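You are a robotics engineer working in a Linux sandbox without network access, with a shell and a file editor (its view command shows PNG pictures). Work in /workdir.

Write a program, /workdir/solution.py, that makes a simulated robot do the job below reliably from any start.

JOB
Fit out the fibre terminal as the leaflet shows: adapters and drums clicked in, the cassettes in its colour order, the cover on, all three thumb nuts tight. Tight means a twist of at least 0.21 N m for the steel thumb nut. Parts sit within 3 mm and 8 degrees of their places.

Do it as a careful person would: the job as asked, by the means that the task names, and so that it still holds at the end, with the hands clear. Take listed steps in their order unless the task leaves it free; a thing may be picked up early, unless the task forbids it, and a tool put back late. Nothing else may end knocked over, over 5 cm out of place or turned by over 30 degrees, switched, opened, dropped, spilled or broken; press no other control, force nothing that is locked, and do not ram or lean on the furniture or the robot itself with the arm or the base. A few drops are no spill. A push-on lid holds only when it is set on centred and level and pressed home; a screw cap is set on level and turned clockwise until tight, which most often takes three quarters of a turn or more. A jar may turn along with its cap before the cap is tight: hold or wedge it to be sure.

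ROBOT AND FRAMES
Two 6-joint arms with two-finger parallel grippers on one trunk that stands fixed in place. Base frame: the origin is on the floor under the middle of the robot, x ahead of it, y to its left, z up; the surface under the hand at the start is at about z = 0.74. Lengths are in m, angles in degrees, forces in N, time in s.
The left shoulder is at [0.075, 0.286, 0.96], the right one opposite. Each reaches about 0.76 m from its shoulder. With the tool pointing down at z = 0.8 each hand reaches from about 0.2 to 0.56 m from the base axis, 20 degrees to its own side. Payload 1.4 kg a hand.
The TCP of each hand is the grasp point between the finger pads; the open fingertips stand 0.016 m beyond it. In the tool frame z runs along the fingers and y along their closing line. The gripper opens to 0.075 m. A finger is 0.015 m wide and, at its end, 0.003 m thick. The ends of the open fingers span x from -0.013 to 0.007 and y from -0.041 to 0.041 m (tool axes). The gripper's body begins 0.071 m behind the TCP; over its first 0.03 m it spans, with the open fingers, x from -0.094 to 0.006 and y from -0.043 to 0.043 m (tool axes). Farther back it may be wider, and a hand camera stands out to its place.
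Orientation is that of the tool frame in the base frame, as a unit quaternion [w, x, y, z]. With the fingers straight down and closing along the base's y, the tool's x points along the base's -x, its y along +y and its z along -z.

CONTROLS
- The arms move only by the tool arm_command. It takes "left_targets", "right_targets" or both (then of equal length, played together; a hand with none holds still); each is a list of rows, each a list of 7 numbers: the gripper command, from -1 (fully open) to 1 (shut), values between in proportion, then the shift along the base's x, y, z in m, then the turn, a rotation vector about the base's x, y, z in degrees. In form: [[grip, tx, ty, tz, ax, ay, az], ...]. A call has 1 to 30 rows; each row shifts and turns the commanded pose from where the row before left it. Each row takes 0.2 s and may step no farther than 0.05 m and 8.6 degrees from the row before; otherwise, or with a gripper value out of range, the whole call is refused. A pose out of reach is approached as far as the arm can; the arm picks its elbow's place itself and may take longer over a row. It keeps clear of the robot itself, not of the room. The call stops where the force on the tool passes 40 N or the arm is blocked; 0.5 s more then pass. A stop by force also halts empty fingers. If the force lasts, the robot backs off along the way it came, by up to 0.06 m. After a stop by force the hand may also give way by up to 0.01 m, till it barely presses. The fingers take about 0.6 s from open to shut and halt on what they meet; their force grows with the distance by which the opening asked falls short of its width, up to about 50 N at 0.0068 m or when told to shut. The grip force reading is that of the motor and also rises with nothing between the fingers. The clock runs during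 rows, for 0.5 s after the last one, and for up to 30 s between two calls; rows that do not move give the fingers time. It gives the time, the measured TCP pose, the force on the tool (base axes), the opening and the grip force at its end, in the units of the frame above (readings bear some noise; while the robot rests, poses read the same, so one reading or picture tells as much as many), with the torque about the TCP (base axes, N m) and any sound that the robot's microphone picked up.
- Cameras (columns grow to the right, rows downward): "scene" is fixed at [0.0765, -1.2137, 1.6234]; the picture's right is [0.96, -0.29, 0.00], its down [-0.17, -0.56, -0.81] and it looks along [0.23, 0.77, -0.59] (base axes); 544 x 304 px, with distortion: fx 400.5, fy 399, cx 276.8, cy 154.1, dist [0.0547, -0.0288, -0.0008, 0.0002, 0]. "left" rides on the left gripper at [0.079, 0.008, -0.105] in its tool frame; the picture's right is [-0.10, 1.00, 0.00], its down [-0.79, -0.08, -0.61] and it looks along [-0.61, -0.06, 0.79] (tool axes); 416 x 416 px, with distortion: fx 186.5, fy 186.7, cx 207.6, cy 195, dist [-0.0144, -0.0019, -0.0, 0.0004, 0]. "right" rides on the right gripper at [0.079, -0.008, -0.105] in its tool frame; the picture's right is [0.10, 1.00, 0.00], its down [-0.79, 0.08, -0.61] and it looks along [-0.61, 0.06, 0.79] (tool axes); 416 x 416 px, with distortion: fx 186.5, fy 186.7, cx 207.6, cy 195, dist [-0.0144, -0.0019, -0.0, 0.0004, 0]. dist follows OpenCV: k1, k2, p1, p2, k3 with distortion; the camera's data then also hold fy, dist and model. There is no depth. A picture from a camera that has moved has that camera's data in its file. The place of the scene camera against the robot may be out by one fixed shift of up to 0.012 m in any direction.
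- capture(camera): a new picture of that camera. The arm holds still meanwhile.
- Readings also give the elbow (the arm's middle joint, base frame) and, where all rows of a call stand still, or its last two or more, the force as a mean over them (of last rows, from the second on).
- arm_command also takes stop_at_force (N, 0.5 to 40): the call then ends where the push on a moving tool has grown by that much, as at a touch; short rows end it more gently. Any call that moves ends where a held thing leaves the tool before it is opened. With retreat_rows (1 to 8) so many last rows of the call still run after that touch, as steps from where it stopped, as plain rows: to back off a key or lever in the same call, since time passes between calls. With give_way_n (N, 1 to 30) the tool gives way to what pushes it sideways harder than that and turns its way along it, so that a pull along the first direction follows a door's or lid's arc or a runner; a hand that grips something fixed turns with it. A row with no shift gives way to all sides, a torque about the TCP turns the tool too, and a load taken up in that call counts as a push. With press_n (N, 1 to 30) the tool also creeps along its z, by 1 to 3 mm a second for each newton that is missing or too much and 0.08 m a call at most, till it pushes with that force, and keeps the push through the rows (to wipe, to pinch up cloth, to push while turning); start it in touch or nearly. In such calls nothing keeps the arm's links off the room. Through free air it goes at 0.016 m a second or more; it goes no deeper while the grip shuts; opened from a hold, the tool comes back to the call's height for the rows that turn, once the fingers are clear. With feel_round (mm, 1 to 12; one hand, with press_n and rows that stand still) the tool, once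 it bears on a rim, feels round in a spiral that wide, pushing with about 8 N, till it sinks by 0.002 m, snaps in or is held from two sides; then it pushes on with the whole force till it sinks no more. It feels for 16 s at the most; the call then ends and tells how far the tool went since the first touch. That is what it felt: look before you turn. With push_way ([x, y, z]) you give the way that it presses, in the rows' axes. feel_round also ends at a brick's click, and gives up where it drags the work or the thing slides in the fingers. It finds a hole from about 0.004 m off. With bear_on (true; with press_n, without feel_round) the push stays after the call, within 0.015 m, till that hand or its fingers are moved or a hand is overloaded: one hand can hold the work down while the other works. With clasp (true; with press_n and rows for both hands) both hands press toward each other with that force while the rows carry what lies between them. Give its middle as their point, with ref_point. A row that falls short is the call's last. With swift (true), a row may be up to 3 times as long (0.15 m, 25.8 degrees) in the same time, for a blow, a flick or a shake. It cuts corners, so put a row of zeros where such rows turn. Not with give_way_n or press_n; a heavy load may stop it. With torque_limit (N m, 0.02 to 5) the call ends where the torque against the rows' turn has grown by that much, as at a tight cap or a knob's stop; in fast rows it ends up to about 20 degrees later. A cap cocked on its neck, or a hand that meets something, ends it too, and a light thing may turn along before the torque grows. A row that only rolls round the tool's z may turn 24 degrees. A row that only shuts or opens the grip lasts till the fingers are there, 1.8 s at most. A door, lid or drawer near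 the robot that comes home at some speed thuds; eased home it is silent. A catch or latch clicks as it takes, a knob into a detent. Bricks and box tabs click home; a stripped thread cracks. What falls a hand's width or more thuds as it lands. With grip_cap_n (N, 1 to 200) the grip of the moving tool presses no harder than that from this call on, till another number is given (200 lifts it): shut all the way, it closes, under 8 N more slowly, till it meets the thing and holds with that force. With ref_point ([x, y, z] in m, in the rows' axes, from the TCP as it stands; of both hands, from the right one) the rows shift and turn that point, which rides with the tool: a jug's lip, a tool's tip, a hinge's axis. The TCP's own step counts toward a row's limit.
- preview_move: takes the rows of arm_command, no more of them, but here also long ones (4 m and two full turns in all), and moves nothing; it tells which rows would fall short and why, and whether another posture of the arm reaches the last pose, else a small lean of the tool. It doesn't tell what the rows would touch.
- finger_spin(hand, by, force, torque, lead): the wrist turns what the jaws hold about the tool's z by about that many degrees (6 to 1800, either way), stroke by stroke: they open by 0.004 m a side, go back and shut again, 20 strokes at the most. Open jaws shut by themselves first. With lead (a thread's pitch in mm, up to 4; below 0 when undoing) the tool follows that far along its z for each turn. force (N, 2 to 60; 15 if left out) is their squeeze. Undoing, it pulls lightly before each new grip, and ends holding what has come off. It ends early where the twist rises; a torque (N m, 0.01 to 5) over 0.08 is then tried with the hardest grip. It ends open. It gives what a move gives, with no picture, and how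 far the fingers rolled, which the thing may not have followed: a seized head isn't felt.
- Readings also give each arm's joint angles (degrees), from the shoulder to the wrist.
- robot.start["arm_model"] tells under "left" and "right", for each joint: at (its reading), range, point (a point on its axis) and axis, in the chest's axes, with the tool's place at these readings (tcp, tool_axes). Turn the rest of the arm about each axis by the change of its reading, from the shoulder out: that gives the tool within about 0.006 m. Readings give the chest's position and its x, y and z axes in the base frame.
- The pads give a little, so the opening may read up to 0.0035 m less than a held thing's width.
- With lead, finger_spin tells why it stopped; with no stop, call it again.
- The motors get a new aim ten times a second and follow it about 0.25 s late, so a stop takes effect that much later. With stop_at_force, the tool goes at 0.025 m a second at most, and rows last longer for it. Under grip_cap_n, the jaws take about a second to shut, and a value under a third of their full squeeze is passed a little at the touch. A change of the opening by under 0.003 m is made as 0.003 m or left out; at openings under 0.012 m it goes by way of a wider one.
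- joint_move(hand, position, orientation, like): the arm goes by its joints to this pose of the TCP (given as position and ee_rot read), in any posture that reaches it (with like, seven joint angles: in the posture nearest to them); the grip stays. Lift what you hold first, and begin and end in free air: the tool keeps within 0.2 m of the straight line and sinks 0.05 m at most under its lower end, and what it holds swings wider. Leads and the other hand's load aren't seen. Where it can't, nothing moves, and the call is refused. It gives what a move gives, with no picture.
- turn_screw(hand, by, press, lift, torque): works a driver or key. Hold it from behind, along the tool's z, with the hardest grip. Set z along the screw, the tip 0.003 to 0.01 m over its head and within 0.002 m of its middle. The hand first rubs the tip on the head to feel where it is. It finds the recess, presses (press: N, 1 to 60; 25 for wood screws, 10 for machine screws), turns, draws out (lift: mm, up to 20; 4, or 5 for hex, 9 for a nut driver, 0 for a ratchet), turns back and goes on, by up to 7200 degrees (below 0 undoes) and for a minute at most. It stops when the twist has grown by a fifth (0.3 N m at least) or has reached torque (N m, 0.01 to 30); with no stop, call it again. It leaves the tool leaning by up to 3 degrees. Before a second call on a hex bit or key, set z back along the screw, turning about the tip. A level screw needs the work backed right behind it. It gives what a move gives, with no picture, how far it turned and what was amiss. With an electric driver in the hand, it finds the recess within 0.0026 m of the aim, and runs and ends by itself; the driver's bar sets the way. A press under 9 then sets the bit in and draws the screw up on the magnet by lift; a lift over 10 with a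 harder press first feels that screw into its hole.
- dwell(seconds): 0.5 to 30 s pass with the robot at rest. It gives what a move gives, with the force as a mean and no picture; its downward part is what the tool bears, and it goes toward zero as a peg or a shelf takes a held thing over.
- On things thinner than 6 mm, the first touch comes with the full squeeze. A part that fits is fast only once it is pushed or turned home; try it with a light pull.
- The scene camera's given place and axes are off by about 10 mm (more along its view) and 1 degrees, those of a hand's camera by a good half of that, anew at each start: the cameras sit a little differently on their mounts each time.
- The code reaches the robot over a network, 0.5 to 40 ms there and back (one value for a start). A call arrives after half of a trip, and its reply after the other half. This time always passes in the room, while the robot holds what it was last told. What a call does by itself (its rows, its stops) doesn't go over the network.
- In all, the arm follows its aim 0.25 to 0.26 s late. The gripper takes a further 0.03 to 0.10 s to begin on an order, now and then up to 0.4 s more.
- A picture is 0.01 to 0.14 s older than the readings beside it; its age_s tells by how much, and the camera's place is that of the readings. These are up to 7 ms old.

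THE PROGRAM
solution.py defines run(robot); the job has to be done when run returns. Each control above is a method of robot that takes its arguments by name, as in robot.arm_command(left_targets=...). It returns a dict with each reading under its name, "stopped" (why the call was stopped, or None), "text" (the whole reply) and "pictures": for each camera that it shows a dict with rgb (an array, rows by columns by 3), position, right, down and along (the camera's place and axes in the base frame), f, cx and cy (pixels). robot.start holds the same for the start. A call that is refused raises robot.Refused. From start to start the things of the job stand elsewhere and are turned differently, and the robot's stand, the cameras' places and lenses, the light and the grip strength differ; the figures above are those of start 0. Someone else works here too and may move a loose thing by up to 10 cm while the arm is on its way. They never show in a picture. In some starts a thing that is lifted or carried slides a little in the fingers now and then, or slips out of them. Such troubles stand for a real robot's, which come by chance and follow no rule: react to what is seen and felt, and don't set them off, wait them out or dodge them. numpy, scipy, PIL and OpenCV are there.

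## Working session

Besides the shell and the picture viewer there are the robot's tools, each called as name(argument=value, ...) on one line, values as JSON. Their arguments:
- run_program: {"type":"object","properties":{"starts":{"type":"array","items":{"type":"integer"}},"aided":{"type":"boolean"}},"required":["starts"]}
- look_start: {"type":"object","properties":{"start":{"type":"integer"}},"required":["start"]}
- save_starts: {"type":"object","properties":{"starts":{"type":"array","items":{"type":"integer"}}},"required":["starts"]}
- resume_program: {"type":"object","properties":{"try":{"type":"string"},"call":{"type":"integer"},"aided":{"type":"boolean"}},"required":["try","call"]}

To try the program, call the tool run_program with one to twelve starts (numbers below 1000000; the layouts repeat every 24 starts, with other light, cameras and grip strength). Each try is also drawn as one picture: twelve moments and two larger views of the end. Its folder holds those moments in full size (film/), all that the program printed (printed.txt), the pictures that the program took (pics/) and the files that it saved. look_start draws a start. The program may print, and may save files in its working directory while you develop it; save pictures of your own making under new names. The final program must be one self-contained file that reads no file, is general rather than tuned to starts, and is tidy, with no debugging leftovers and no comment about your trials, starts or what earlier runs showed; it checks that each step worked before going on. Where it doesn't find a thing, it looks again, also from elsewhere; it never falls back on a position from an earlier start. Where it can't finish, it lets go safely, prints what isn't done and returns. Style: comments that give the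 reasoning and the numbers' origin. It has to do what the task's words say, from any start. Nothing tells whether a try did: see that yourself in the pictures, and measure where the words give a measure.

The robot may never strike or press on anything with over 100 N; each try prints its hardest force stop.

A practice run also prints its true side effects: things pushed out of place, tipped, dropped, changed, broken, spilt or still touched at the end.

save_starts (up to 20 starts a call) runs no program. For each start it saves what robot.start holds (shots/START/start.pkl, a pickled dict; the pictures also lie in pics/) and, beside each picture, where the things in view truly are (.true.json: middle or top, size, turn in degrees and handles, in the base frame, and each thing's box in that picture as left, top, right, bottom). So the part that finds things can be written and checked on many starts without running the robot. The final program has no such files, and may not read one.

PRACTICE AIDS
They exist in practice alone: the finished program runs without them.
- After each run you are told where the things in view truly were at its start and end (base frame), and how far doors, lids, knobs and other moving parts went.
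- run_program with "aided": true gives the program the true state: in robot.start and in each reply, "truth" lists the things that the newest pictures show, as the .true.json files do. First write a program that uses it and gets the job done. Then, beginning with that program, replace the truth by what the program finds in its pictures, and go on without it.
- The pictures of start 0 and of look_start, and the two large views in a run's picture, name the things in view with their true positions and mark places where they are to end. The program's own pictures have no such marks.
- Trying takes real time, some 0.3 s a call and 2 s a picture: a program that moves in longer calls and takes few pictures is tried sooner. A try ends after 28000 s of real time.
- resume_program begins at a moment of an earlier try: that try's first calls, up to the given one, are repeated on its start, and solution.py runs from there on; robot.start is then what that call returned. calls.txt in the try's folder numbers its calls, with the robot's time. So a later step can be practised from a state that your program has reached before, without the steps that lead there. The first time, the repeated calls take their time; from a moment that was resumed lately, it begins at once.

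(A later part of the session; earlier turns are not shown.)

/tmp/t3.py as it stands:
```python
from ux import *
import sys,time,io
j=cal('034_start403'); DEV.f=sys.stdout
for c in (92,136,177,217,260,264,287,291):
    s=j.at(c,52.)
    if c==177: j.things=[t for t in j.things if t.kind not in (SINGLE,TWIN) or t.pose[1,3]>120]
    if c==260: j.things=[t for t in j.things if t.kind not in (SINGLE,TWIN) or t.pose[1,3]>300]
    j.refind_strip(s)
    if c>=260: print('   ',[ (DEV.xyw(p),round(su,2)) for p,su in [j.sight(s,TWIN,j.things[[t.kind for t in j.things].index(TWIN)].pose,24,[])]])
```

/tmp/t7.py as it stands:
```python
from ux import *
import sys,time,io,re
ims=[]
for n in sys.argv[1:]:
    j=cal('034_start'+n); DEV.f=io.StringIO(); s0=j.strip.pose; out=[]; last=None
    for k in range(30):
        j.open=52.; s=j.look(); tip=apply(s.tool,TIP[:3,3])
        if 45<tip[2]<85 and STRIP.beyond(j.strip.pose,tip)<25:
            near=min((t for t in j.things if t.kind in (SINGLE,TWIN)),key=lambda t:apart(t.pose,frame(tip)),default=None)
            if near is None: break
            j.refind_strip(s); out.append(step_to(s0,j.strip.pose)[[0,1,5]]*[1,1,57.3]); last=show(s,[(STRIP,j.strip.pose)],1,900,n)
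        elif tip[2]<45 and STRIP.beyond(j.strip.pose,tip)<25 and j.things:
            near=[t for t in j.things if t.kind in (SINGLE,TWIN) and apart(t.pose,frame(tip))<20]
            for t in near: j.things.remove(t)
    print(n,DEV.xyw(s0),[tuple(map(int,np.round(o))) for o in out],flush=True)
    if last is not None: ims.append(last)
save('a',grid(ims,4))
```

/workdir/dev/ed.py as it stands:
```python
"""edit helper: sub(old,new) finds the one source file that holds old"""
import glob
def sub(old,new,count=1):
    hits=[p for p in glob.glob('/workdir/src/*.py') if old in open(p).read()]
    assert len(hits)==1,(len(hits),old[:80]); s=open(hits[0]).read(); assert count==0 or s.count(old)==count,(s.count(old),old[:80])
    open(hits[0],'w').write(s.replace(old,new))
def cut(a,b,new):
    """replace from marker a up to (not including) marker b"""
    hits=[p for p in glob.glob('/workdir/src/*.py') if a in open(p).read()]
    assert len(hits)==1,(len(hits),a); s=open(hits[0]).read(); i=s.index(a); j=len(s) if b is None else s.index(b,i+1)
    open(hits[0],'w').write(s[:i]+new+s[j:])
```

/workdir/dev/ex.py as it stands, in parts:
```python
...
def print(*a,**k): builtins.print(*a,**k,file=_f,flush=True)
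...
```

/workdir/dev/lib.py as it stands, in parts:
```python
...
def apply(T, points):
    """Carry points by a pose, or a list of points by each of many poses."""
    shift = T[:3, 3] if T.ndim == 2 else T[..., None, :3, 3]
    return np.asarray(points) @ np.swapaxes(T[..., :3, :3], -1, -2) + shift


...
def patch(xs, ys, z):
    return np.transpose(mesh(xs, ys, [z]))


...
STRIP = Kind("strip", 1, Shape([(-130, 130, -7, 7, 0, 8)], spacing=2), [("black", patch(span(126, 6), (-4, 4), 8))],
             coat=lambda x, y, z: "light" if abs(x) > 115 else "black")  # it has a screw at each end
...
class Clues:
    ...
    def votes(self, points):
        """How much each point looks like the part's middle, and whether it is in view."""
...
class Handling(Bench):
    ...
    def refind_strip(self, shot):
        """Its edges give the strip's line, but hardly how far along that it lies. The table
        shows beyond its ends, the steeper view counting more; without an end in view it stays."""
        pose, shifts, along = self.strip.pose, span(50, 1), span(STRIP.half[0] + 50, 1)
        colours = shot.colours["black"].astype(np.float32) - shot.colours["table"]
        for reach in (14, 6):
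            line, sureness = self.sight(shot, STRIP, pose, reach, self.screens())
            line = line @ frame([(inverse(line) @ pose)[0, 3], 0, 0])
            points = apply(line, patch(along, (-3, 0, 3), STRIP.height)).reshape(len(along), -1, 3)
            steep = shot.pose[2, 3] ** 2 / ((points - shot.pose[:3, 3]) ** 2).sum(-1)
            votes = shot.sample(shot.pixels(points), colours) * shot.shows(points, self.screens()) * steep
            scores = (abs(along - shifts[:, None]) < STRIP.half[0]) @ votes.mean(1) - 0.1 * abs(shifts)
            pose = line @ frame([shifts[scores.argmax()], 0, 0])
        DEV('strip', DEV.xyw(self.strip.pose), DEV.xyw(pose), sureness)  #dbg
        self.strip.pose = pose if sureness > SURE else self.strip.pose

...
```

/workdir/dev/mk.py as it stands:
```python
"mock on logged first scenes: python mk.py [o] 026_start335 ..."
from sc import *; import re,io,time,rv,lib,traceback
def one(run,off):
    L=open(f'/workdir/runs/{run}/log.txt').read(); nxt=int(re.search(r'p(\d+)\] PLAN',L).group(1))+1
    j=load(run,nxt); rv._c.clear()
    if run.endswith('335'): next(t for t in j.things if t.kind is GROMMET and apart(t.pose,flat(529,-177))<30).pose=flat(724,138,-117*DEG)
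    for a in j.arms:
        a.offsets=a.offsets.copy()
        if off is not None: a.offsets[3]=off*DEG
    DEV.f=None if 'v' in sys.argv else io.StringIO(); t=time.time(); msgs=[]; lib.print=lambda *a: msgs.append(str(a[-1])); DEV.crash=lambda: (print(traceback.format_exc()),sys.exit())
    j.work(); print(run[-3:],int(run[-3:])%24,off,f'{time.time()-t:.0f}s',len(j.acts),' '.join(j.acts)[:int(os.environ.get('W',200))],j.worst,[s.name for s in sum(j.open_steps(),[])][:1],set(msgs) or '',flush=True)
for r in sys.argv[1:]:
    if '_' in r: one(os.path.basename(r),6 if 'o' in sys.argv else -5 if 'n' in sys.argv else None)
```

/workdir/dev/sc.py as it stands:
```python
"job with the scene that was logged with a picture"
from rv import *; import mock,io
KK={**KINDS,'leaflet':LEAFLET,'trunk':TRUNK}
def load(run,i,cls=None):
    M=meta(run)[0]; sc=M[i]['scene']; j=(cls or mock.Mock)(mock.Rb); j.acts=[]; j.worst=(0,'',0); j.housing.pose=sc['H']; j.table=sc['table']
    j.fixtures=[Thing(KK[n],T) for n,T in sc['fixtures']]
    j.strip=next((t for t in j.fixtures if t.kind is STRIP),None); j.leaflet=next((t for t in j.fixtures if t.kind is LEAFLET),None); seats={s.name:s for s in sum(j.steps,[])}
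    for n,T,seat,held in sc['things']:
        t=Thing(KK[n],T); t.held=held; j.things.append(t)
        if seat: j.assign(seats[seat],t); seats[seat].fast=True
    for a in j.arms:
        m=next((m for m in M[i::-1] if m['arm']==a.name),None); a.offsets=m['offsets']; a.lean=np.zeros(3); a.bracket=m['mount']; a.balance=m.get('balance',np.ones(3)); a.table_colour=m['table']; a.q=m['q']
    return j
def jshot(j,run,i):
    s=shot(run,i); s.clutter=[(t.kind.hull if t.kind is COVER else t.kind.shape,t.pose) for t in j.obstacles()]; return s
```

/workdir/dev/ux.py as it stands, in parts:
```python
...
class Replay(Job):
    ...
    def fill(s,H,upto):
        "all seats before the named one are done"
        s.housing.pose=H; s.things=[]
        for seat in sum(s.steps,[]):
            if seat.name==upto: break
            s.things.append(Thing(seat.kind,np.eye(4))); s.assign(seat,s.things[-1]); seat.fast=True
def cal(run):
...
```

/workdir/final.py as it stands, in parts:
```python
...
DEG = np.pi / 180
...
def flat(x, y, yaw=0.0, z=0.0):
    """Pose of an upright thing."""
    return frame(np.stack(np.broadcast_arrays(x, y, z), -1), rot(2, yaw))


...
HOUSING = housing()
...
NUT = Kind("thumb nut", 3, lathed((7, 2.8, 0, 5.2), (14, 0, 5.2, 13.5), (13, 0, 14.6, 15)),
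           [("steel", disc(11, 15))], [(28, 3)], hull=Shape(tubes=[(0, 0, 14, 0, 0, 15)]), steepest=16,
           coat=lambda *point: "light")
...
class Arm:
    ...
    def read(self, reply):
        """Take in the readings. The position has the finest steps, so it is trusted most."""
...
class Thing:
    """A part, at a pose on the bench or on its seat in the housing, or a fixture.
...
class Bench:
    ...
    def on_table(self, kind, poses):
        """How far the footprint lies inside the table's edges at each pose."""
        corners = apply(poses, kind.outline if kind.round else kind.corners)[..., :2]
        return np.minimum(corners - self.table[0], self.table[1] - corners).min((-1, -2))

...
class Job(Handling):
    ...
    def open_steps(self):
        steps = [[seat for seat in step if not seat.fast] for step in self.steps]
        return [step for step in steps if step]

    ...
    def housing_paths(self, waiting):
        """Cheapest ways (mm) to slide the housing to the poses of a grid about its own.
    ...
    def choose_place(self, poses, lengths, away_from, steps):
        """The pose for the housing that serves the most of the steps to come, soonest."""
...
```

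View /workdir/v/a.png

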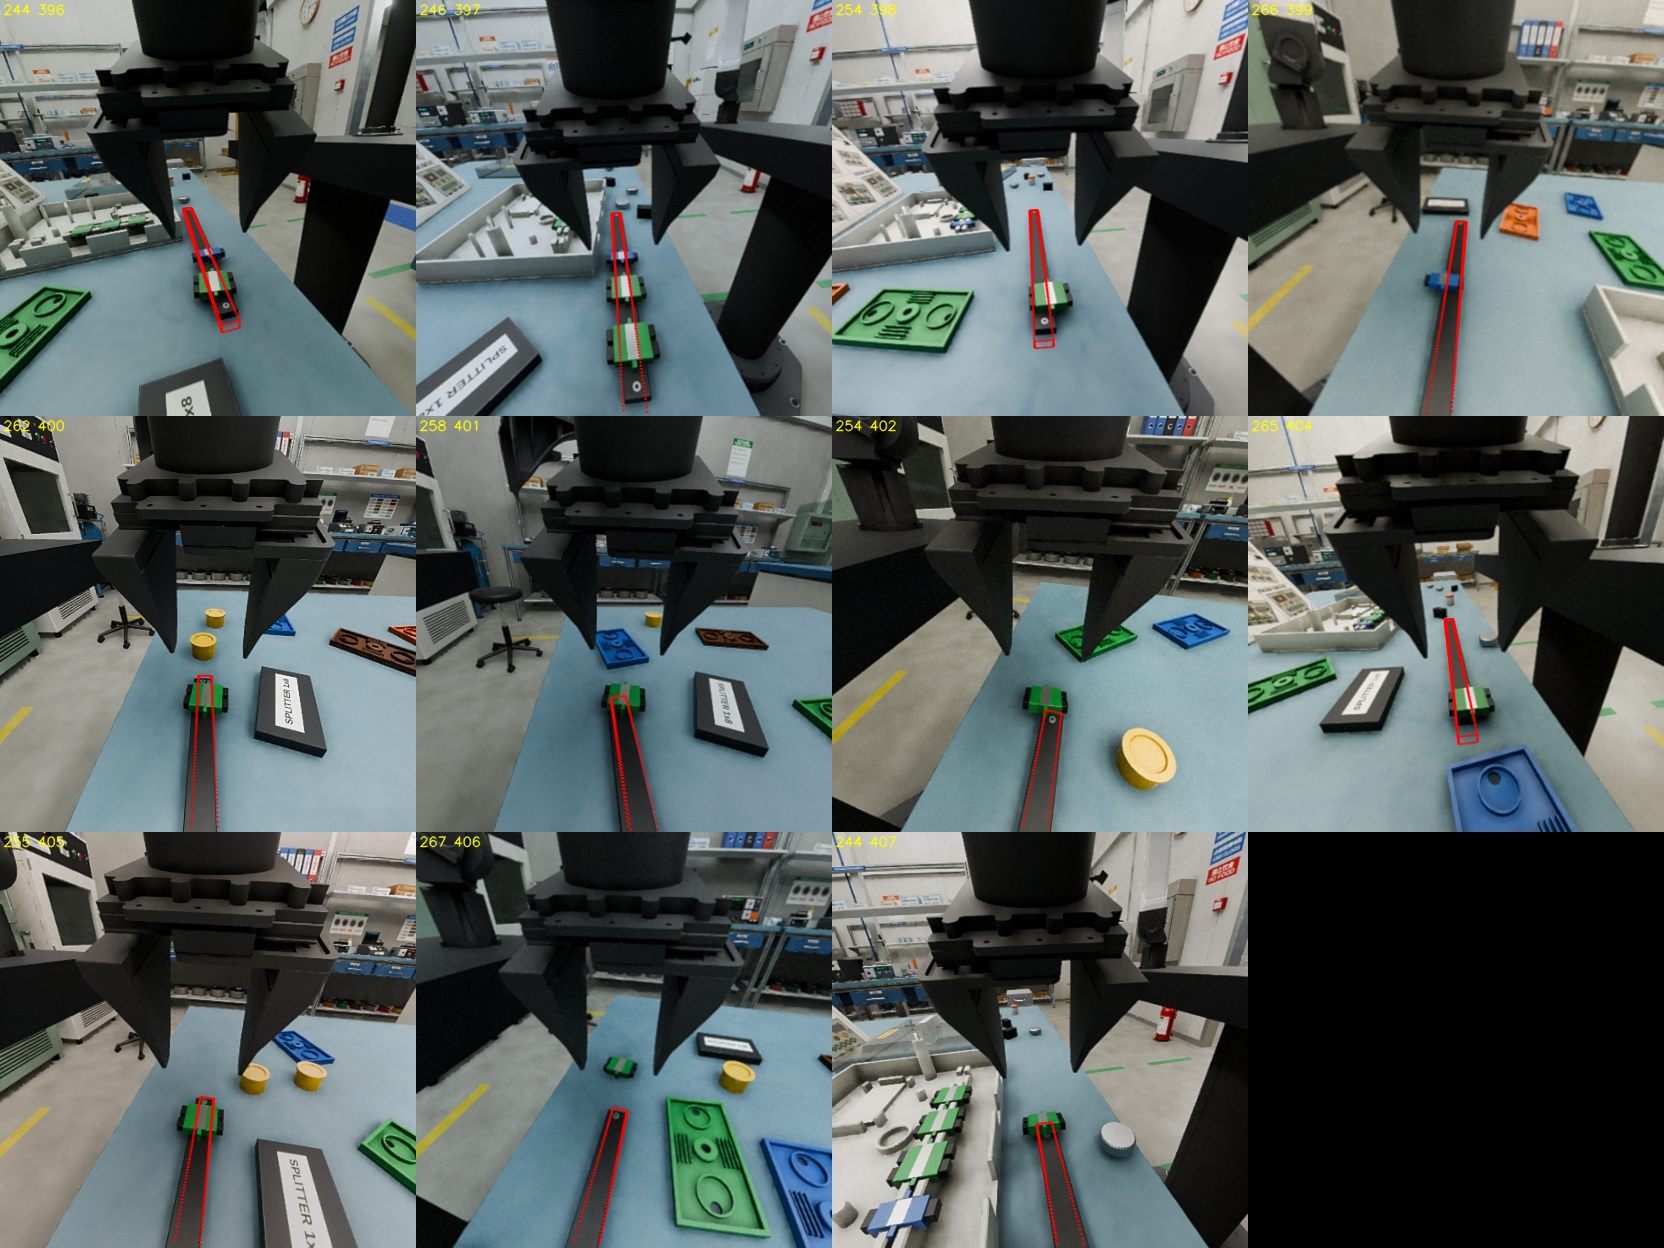

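```bash
cd /workdir/dev; export OMP_NUM_THREADS=1; export PYTHONPATH=.:$PYTHONPATH; cat > /tmp/e.py <<'EOF'
from ed import *
sub('''            points = apply(line, patch(along, (-3, 0, 3), STRIP.height)).reshape(len(along), -1, 3)
''','''            points = apply(line, np.array([patch(along, [0], z) for z in (0, STRIP.height)]))
''')
sub('@ votes.mean(1) - 0.1','@ votes.min(0) - 0.1')
EOF
python /tmp/e.py; ../build; grep -n "^def apply" -A4 lib.py; python /tmp/t3.py | grep strip;  timeout 560 python /tmp/t7.py 396 397 398 399 400 401 402 404 405 406 407; tail -3 /tmp/m1.txt
```

```text
85:def apply(T, points):
86-    """Carry points by a pose, or a list of points by each of many poses."""
87-    shift = T[:3, 3] if T.ndim == 2 else T[..., None, :3, 3]
88-    return np.asarray(points) @ np.swapaxes(T[..., :3, :3], -1, -2) + shift
89-
[156s c92 p-1] strip [336 214  89   0   0] [338 214  89   0   0] 0.56
[208s c136 p-1] strip [336 214  89   0   0] [340 214  89   0   0] 0.72
[256s c177 p-1] strip [340 214  89   0   0] [339 194  90   0   0] 0.52
[300s c217 p-1] strip [340 214  89   0   0] [339 192  90   0   0] 0.77
[352s c260 p-1] strip [339 192  90   0   0] [334 192  90   0   0] 0.8
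[361s c264 p-1] strip [334 192  90   0   0] [333 192  90   0   0] 0.65
[412s c287 p-1] strip [333 192  90   0   0] [334 192  87   0   0] 0.43
[420s c291 p-1] strip [333 192  90   0   0] [333 192  90   0   0] 0.59
396 [387 124  89   0   0] [(0, 0, 0), (0, 0, 0), (4, -3, -1)]
397 [444 181  89   0   0] [(6, -10, 0), (9, -10, 0), (-1, -9, 1)]
398 [351 124  89   0   0] [(8, -3, -1), (8, -3, -1), (-3, -4, -1), (-3, -4, -1)]
399 [333  85  89   0   0] [(0, 0, 0), (-4, -6, 0), (-6, -5, 0)]
400 [333  76  87   0   0] [(0, 0, 0), (5, -9, 2), (5, -9, 2), (5, -10, 2), (5, -10, 2), (5, -10, 2), (5, -10, 2)]
401 [387  31  89   0   0] [(0, -5, -1), (0, -5, -1), (0, -5, -1), (0, -5, -1)]
402 [282  43  89   0   0] [(0, 0, 0), (0, 0, 0), (0, 0, 0), (0, 0, 0), (0, 0, 0)]
404 [303 133  87   0   0] [(0, -5, 2), (0, -5, 2), (2, -7, 2), (0, -5, 2), (0, -5, 2), (6, -4, 2)]
405 [333  88  89   0   0] [(0, 0, 0), (3, -9, 0), (3, -9, 0), (4, -8, 0), (4, -8, 0), (4, -8, 0), (1, -9, 1)]
406 [303  49  86   0   0] [(0, 0, 0), (0, 0, 0), (0, 0, 0), (0, 0, 0), (-17, -10, 3), (-17, -10, 3)]
407 [432 241  93   0   0] [(0, 0, 0), (0, -1, -1), (0, -1, -1), (-2, -4, -2), (-2, -4, -2)]
20 14s s:spspl s:blcas s:orcas s:grcas r:brcas s:brcas H51/10 s:thnut (6.4, 'brown cassette', 35) [] 
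22 12s s:grada H26/60 r:orcas r:brcas r:drdru s:drdru (4.3, 'right cover nut', 16) [] 
23 21s s:grada r:cocov s:grgro s:thnut r:cocov s:grgro r:cocov s:cocov H68/-30 s:spspl r:blcas H20/90 r:orcas r:orcas r:orcas r:grcas r:brcas s:grgro H280/-60 s:drdru s:grgro s:grgro s:cocov s:thnut s:thnut (5.7, 'splitter', 28) [] 
```

View /workdir/v/a.png

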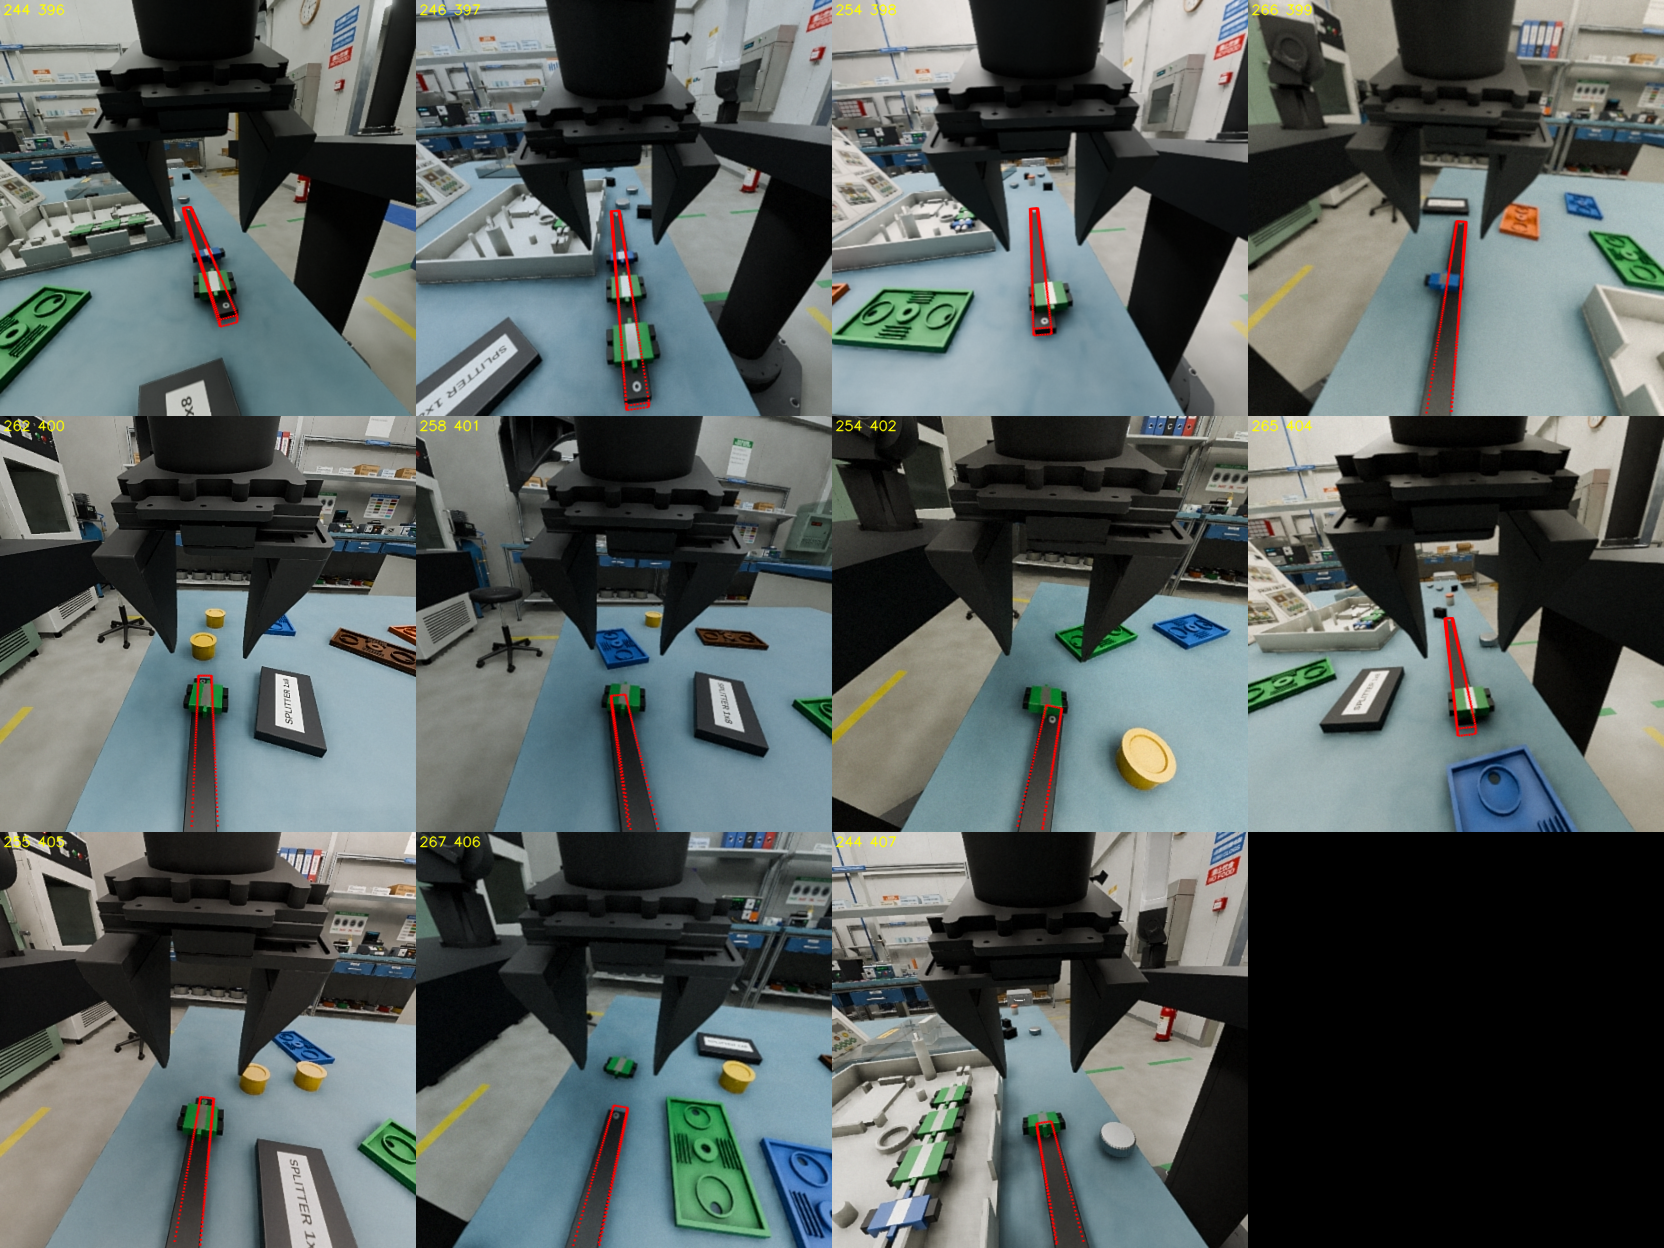

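```bash
cd /workdir/dev; export OMP_NUM_THREADS=1; export PYTHONPATH=.:$PYTHONPATH; (timeout 400 python mk.py 032_start390 032_start394 032_start393 032_start385 032_start386 032_start395 > /tmp/m2.txt 2>&1 &); cat > /tmp/t9.py <<'EOF'
from ux import *
import sys,time,io
j=cal('034_start407'); DEV.f=sys.stdout
print(np.ravel(j.table),DEV.xyw(j.strip.pose))
for H in (flat(470,-150,-85*DEG),flat(455,-200,-60*DEG)):
    j.fill(H,'left cover nut'); print('inside',j.on_table(HOUSING,H))
    poses,l,b=j.housing_paths(()); print(np.isfinite(l).sum())
    rear=apply(H,HOUSING.corners)[:,0].max()
    try: n=j.choose_place(poses,l,[Thing(NUT,flat(rear,H[1,3]))],j.open_steps()); print(j.on_table(HOUSING,poses[n]))
    except Trouble as t: print(t)
EOF
python /tmp/t9.py; timeout 300 python mock.py 0 1 2 4 5 7 8 9; cat /tmp/m2.txt; cd ..; python dev/lint.py final.py | grep -v 'unused local'; diff versions/v1.py final.py
```

```text
[ 363 -503 1003  691] [432 241  93   0   0]
inside -8.930689856828849
7108
[0s c0 p-1] PLAN place [ 470 -150  -85    0    0] -> [ 486 -310 -105    0    0] 197.3 all 1165
-12.068687623679864
inside -63.93266739736606
9834
[0s c0 p-1] PLAN place [ 455 -200  -60    0    0] -> [ 455 -380  -90    0    0] 386.07 all 1005
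-13.0
0 6s s:spspl s:orcas s:grcas s:brcas s:drdru (6.2, 'stack nut', 16) [] 
1 21s H26/-10 s:thnut H26/80 r:drdru s:drdru H60/20 r:orcas r:brcas H26/-90 s:drdru (5.7, 'left cover nut', 16) [] 
2 17s r:cocov s:cocov s:spspl s:thnut H48/-20 s:grada s:grada r:grcas s:grcas s:thnut H51/30 s:drdru r:thnut s:cocov H225/70 H20/0 r:thnut s:thnut s:cocov s:thnut s:thnut (5.7, 'left cover nut', 16) [] 
4 13s s:thnut s:thnut H52/0 s:spspl r:orcas s:grcas s:thnut s:thnut (4.9, 'brown cassette', 35) [] 
5 14s H52/10 r:orcas s:drdru r:brcas s:drdru s:thnut (5.9, 'stack nut', 16) [] 
7 35s s:grada s:grada s:thnut H48/10 s:grada s:grada r:brcas s:thnut H20/-40 H52/-50 H38/-40 H32/-60 H48/-30 H51/-50 H16/-10 r:orcas H43/60 s:drdru H82/30 s:drdru H102/-30 H206/-100 H77/-30 s:grgro s:grgro s:grgro r:cocov s:thnut r:cocov s:cocov s:thnut s:thnut (5.4, 'splitter', 28) [] 
8 13s H32/0 s:thnut r:thnut s:thnut s:thnut (4.9, 'brown cassette', 35) [] 
9 17s s:thnut s:thnut H88/-60 s:grada s:spspl r:orcas r:grcas r:orcas r:brcas s:drdru H43/-120 s:drdru s:thnut (4.9, 'left cover nut', 16) [] 
390 6 None 15s 15 s:grada H38/90 r:grcas r:grcas r:brcas s:drdru r:drdru H51/-70 H26/-10 s:drdru H280/-10 r:cocov s:cocov s:thnut s:thnut (5.6, 'orange cassette', 35) [] 
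394 10 None 15s 10 s:grada s:cacap H26/80 r:orcas s:brcas H111/-50 s:drdru r:cocov s:thnut s:cocov (6.0, 'right cover nut', 16) [] 
393 9 None 15s 15 s:thnut s:thnut H88/-60 s:grada s:spspl r:orcas r:grcas r:orcas r:brcas s:brcas s:drdru H62/-100 H32/-20 s:drdru s:thnut (5.0, 'left cover nut', 16) [] 
385 1 None 21s 14 H43/-10 s:spspl s:spspl H38/50 r:orcas r:brcas H225/-40 s:cacap r:drdru s:drdru s:grgro s:grgro s:cocov s:cocov (4.8, 'right cover nut', 16) [] 
386 2 None 20s 12 s:cocov s:spspl s:thnut H48/-20 s:grada s:grada r:grcas s:grcas H20/-80 s:drdru s:thnut s:thnut (4.8, 'left cover nut', 16) [] 
395 11 None 14s 11 s:grada s:grcas H75/60 s:spspl s:orcas r:brcas s:drdru H51/-60 H38/-10 r:cocov s:thnut (5.2, 'left cover nut', 16) [] 
unused globals []
unused attrs []
unknown attrs []
3092 lines; longest 120 over 120: 0 False
506c506,507
< STRIP = Kind("strip", 1, Shape([(-130, 130, -7, 7, 0, 8)], spacing=2), [("black", patch(span(126, 6), (-4, 4), 8))])
---
> STRIP = Kind("strip", 1, Shape([(-130, 130, -7, 7, 0, 8)], spacing=2), [("black", patch(span(126, 6), (-4, 4), 8))],
>              coat=lambda x, y, z: "light" if abs(x) > 115 else "black")  # it has a screw at each end
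979a981,987
>     def keep_to(self, low, high):
>         """Leave out the hints of all lines of sight that pass by this oblong on the table."""
>         shot, (v, u) = self.shot, np.indices(self.hint.shape)
>         rays = np.dstack([(np.dstack([u, v]) - shot.centre) / shot.focal, np.ones_like(u)]) @ shot.pose[:3, :3].T
>         feet = shot.pose[:2, 3] - rays[..., :2] * shot.pose[2, 3] / np.minimum(rays[..., 2:], -1e-3)
>         self.hint *= ((feet > low) & (feet < high)).all(-1)
> 
1041c1049
<     the table, on the loose cover, or anywhere in the housing, which is the first of the bases."""
---
>     the table, on the cover, or anywhere in the open housing, which is the first of the bases."""
1043,1045c1051,1055
<     for cover in bases[1:]:
<         heights[COVER.beyond(cover.pose, points) < 0] = LID, LID + 4
<     heights[HOUSING.beyond(bases[0].pose, points) < 8] = FLOOR, 70
---
>     housing, *covers = bases
>     if not any(cover.seat for cover in covers):
>         heights[HOUSING.beyond(housing.pose, points) < 8] = FLOOR, 70
>     for cover in covers:
>         heights[COVER.beyond(cover.pose, points) < 0] = np.add(cover.pose[2, 3] + LID, (0, 4))
1345a1356
> FARTHEST = 800  # from a shoulder: the fingertips of a stretched arm get no farther over the table
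1353a1365,1370
> def same_heading(kind, before, after):
>     """The turn that leaves a part's looks as they are, and brings its heading nearest to the one before."""
>     turn = yaw_of(before) - yaw_of(after)
>     return turn if kind.round else np.pi * np.round(turn / np.pi)
> 
> 
1424c1441
<         return [self.housing] + [thing for thing in self.loose if thing.kind is COVER]
---
>         return [self.housing] + [thing for thing in self.things if thing.kind is COVER and not thing.held]
1433c1450
<         seat.thing, seat.fast, seat.tries = thing, False, 0
---
>         seat.thing, seat.fast, seat.tries, seat.turns = thing, False, 0, THREAD
1517c1534,1535
<         best = poses[np.argmin(tilt / DEG + 0.25 * abs(roll / DEG - turn) + 0.15 * far)]
---
>         same = np.linalg.norm((poses @ arm.mount - arm.tool @ arm.mount)[:, :3, 3], axis=1) < 25  # as the last one
>         best = poses[np.argmin(tilt / DEG + 0.25 * abs(roll / DEG - turn) + 0.15 * far + 20 * same)]
1555c1573,1574
<             pose = find_housing(shot) if pose is None else pose
---
>             if pose is None:
>                 pose = self.find_by_cover(shot) if self.covered else find_housing(shot)
1560a1580,1587
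>     def find_by_cover(self, shot):
>         """The closed housing's pose, or None. The cover's labels at least tell where to look next."""
>         match, cover = (spot(shot, COVER, RIM) or [(0, None)])[0]
>         if match < 0.8:
>             return None
>         self.set_housing(levelled(cover @ flat(0, 0, same_heading(COVER, self.housing.pose, cover))))
>         return self.sight_housing(shot, 25)
> 
1767,1769c1794,1795
<         # From afar, the grey floor beyond the table's edges looks like steel.
<         inside = np.minimum(points[:, :2] - self.table[0], self.table[1] - points[:, :2]).min(1)
<         points = points[inside > (reach - 140) / 14]
---
>         points = points[((points[:, :2] > self.table[0]) & (points[:, :2] < self.table[1])).all(1)]
>         points = points[np.min([apart(frame(points), frame(arm.shoulder)) for arm in self.arms], 0) < FARTHEST]
1790,1793c1816,1821
<         if not points:
<             return None
<         pose = best_lie(clues, points, all_attitudes(kind), max(6, 0.4 * kind.radius), self.bases)
<         return pose if np.mean(sorted(clue.sureness(pose) for clue in clues)[1:]) > 0.5 else None
---
>         # A chance fit may outdo the true one at first sight, so the likeliest point gets a second trial alone.
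>         for tried in (points, points[:1])[:len(points)]:
>             pose = best_lie(clues, tried, all_attitudes(kind), max(6, 0.4 * kind.radius), self.bases)
>             if np.mean(sorted(clue.sureness(pose) for clue in clues)[1:]) > 0.5:
>                 return pose
>         return None
1868c1896,1898
<         for other in self.loose + [self.strip]:
---
>         if self.strip.gap(thing.kind, thing.pose[None])[0] < 45:
>             self.refind_strip(shot)
>         for other in self.loose:
1878a1909,1923
>     def refind_strip(self, shot):
>         """Its edges give the strip's line, but hardly how far along that it lies. The table
>         shows beyond its ends, the steeper view counting more; without an end in view it stays."""
>         pose, shifts, along = self.strip.pose, span(50, 1), span(STRIP.half[0] + 50, 1)
>         colours = shot.colours["black"].astype(np.float32) - shot.colours["table"]
>         for reach in (14, 6):
>             line, sureness = self.sight(shot, STRIP, pose, reach, self.screens())
>             line = line @ frame([(inverse(line) @ pose)[0, 3], 0, 0])
>             points = apply(line, np.array([patch(along, [0], z) for z in (0, STRIP.height)]))
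>             steep = shot.pose[2, 3] ** 2 / ((points - shot.pose[:3, 3]) ** 2).sum(-1)
>             votes = shot.sample(shot.pixels(points), colours) * shot.shows(points, self.screens()) * steep
>             scores = (abs(along - shifts[:, None]) < STRIP.half[0]) @ votes.min(0) - 0.1 * abs(shifts)
>             pose = line @ frame([shifts[scores.argmax()], 0, 0])
>         self.strip.pose = pose if sureness > SURE else self.strip.pose
> 
1963c2008
<             grip = grip._replace(heading=grip.heading + self.same_heading(kind, before, thing.pose))
---
>             grip = grip._replace(heading=grip.heading + same_heading(kind, before, thing.pose))
1996,2000d2040
<     @staticmethod
<     def same_heading(kind, before, after):
<         turn = yaw_of(before) - yaw_of(after)
<         return turn if kind.round else np.pi * np.round(turn / np.pi)
< 
2227c2267,2270
<         seat.turns = THREAD
---
> 
>     def on_stud(self, seat, arm):
>         x, y, z = apply(inverse(self.place_of(seat, 0)), arm.load[:3, 3])
>         return z < seat.depth + 4 and np.hypot(x, y) < 5
2234a2278
>         arm = grip.arm
2236,2239c2280,2285
<             grip.arm.line(self.over(seat, grip, seat.depth + more))
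<             self.observe(grip.arm, 5)
<             x, y, z = self.offset(seat, grip)[:3]
<             if z > seat.depth + 4 or np.hypot(x, y) > 5:
---
>             arm.line(self.over(seat, grip, seat.depth + more))
>             shot = self.look(arm)  # where it shows too little, the readings have to do
>             self.check_grip(arm, shot)
>             pose = self.sight_housing(shot, 5, [(NUT.shape, arm.load)])
>             self.set_housing(self.housing.pose if pose is None else pose)
>             if not self.on_stud(seat, arm):
2241c2287
<             if grip.arm.force[2] < -2.5:
---
>             if arm.force[2] < -2.5:
2316c2362
<         after = thing.pose @ flat(0, 0, self.same_heading(thing.kind, before, thing.pose))
---
>         after = thing.pose @ flat(0, 0, same_heading(thing.kind, before, thing.pose))
2526c2572
<         """Poses on the table with room for a part, and a cost for being tight or far."""
---
>         """Poses on the table with room for a part, and a cost for being tight, far or near the edge."""
2538c2584,2585
<         return spots, self.varied(np.maximum(45 - room, 0) / 12 + apart(spots, thing.pose) / 400)
---
>         brink = kind.small * np.maximum(60 - self.on_table(kind, spots), 0) / 25  # if dropped, it may roll off
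>         return spots, self.varied(np.maximum(45 - room, 0) / 12 + brink + apart(spots, thing.pose) / 400)
2698c2745,2746
<         toll = np.where(self.on_table(HOUSING, poses) > -15, 1.0, np.inf)
---
>         overhang, present = -self.on_table(HOUSING, poses), -self.on_table(HOUSING, self.housing.pose)
>         toll = np.where(overhang < max(15, present + 1), 1 + np.maximum(overhang - 15, 0) / 5, np.inf)
2871c2919,2922
<             for point in self.suspects(self.clues(shots, kind), np.r_[np.mean(self.table, 0), 0], 640, 4):
---
>             clues = self.clues(shots, kind)
>             for clue in clues:  # the grey floor looks like steel, and the table's edges are known to 15 mm
>                 clue.keep_to(np.add(self.table[0], 15), np.add(self.table[1], -15))
>             for point in self.suspects(clues, np.r_[np.mean(self.table, 0), 0], 640, 4):
2970a3022,3023
>             if seat and thing.kind is NUT and self.on_stud(seat, arm):  # it may have taken its thread
>                 return self.let_go(arm, seat)
```

```bash
cd /workdir; export OMP_NUM_THREADS=1; ./build; cp final.py solution.py; cp final.py versions/v2.py; rm -rf versions/src_v2; cp -r src versions/src_v2; python -c "import ast,sys; ast.parse(open('solution.py').read()); import solution; print('imports ok')"; grep -c "DEV\|#dbg" solution.py; md5sum solution.py; pgrep -af "mock|mk.py"
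```

```text
imports ok
0
cf830e9466459cc23ac80e903977363b  solution.py
```

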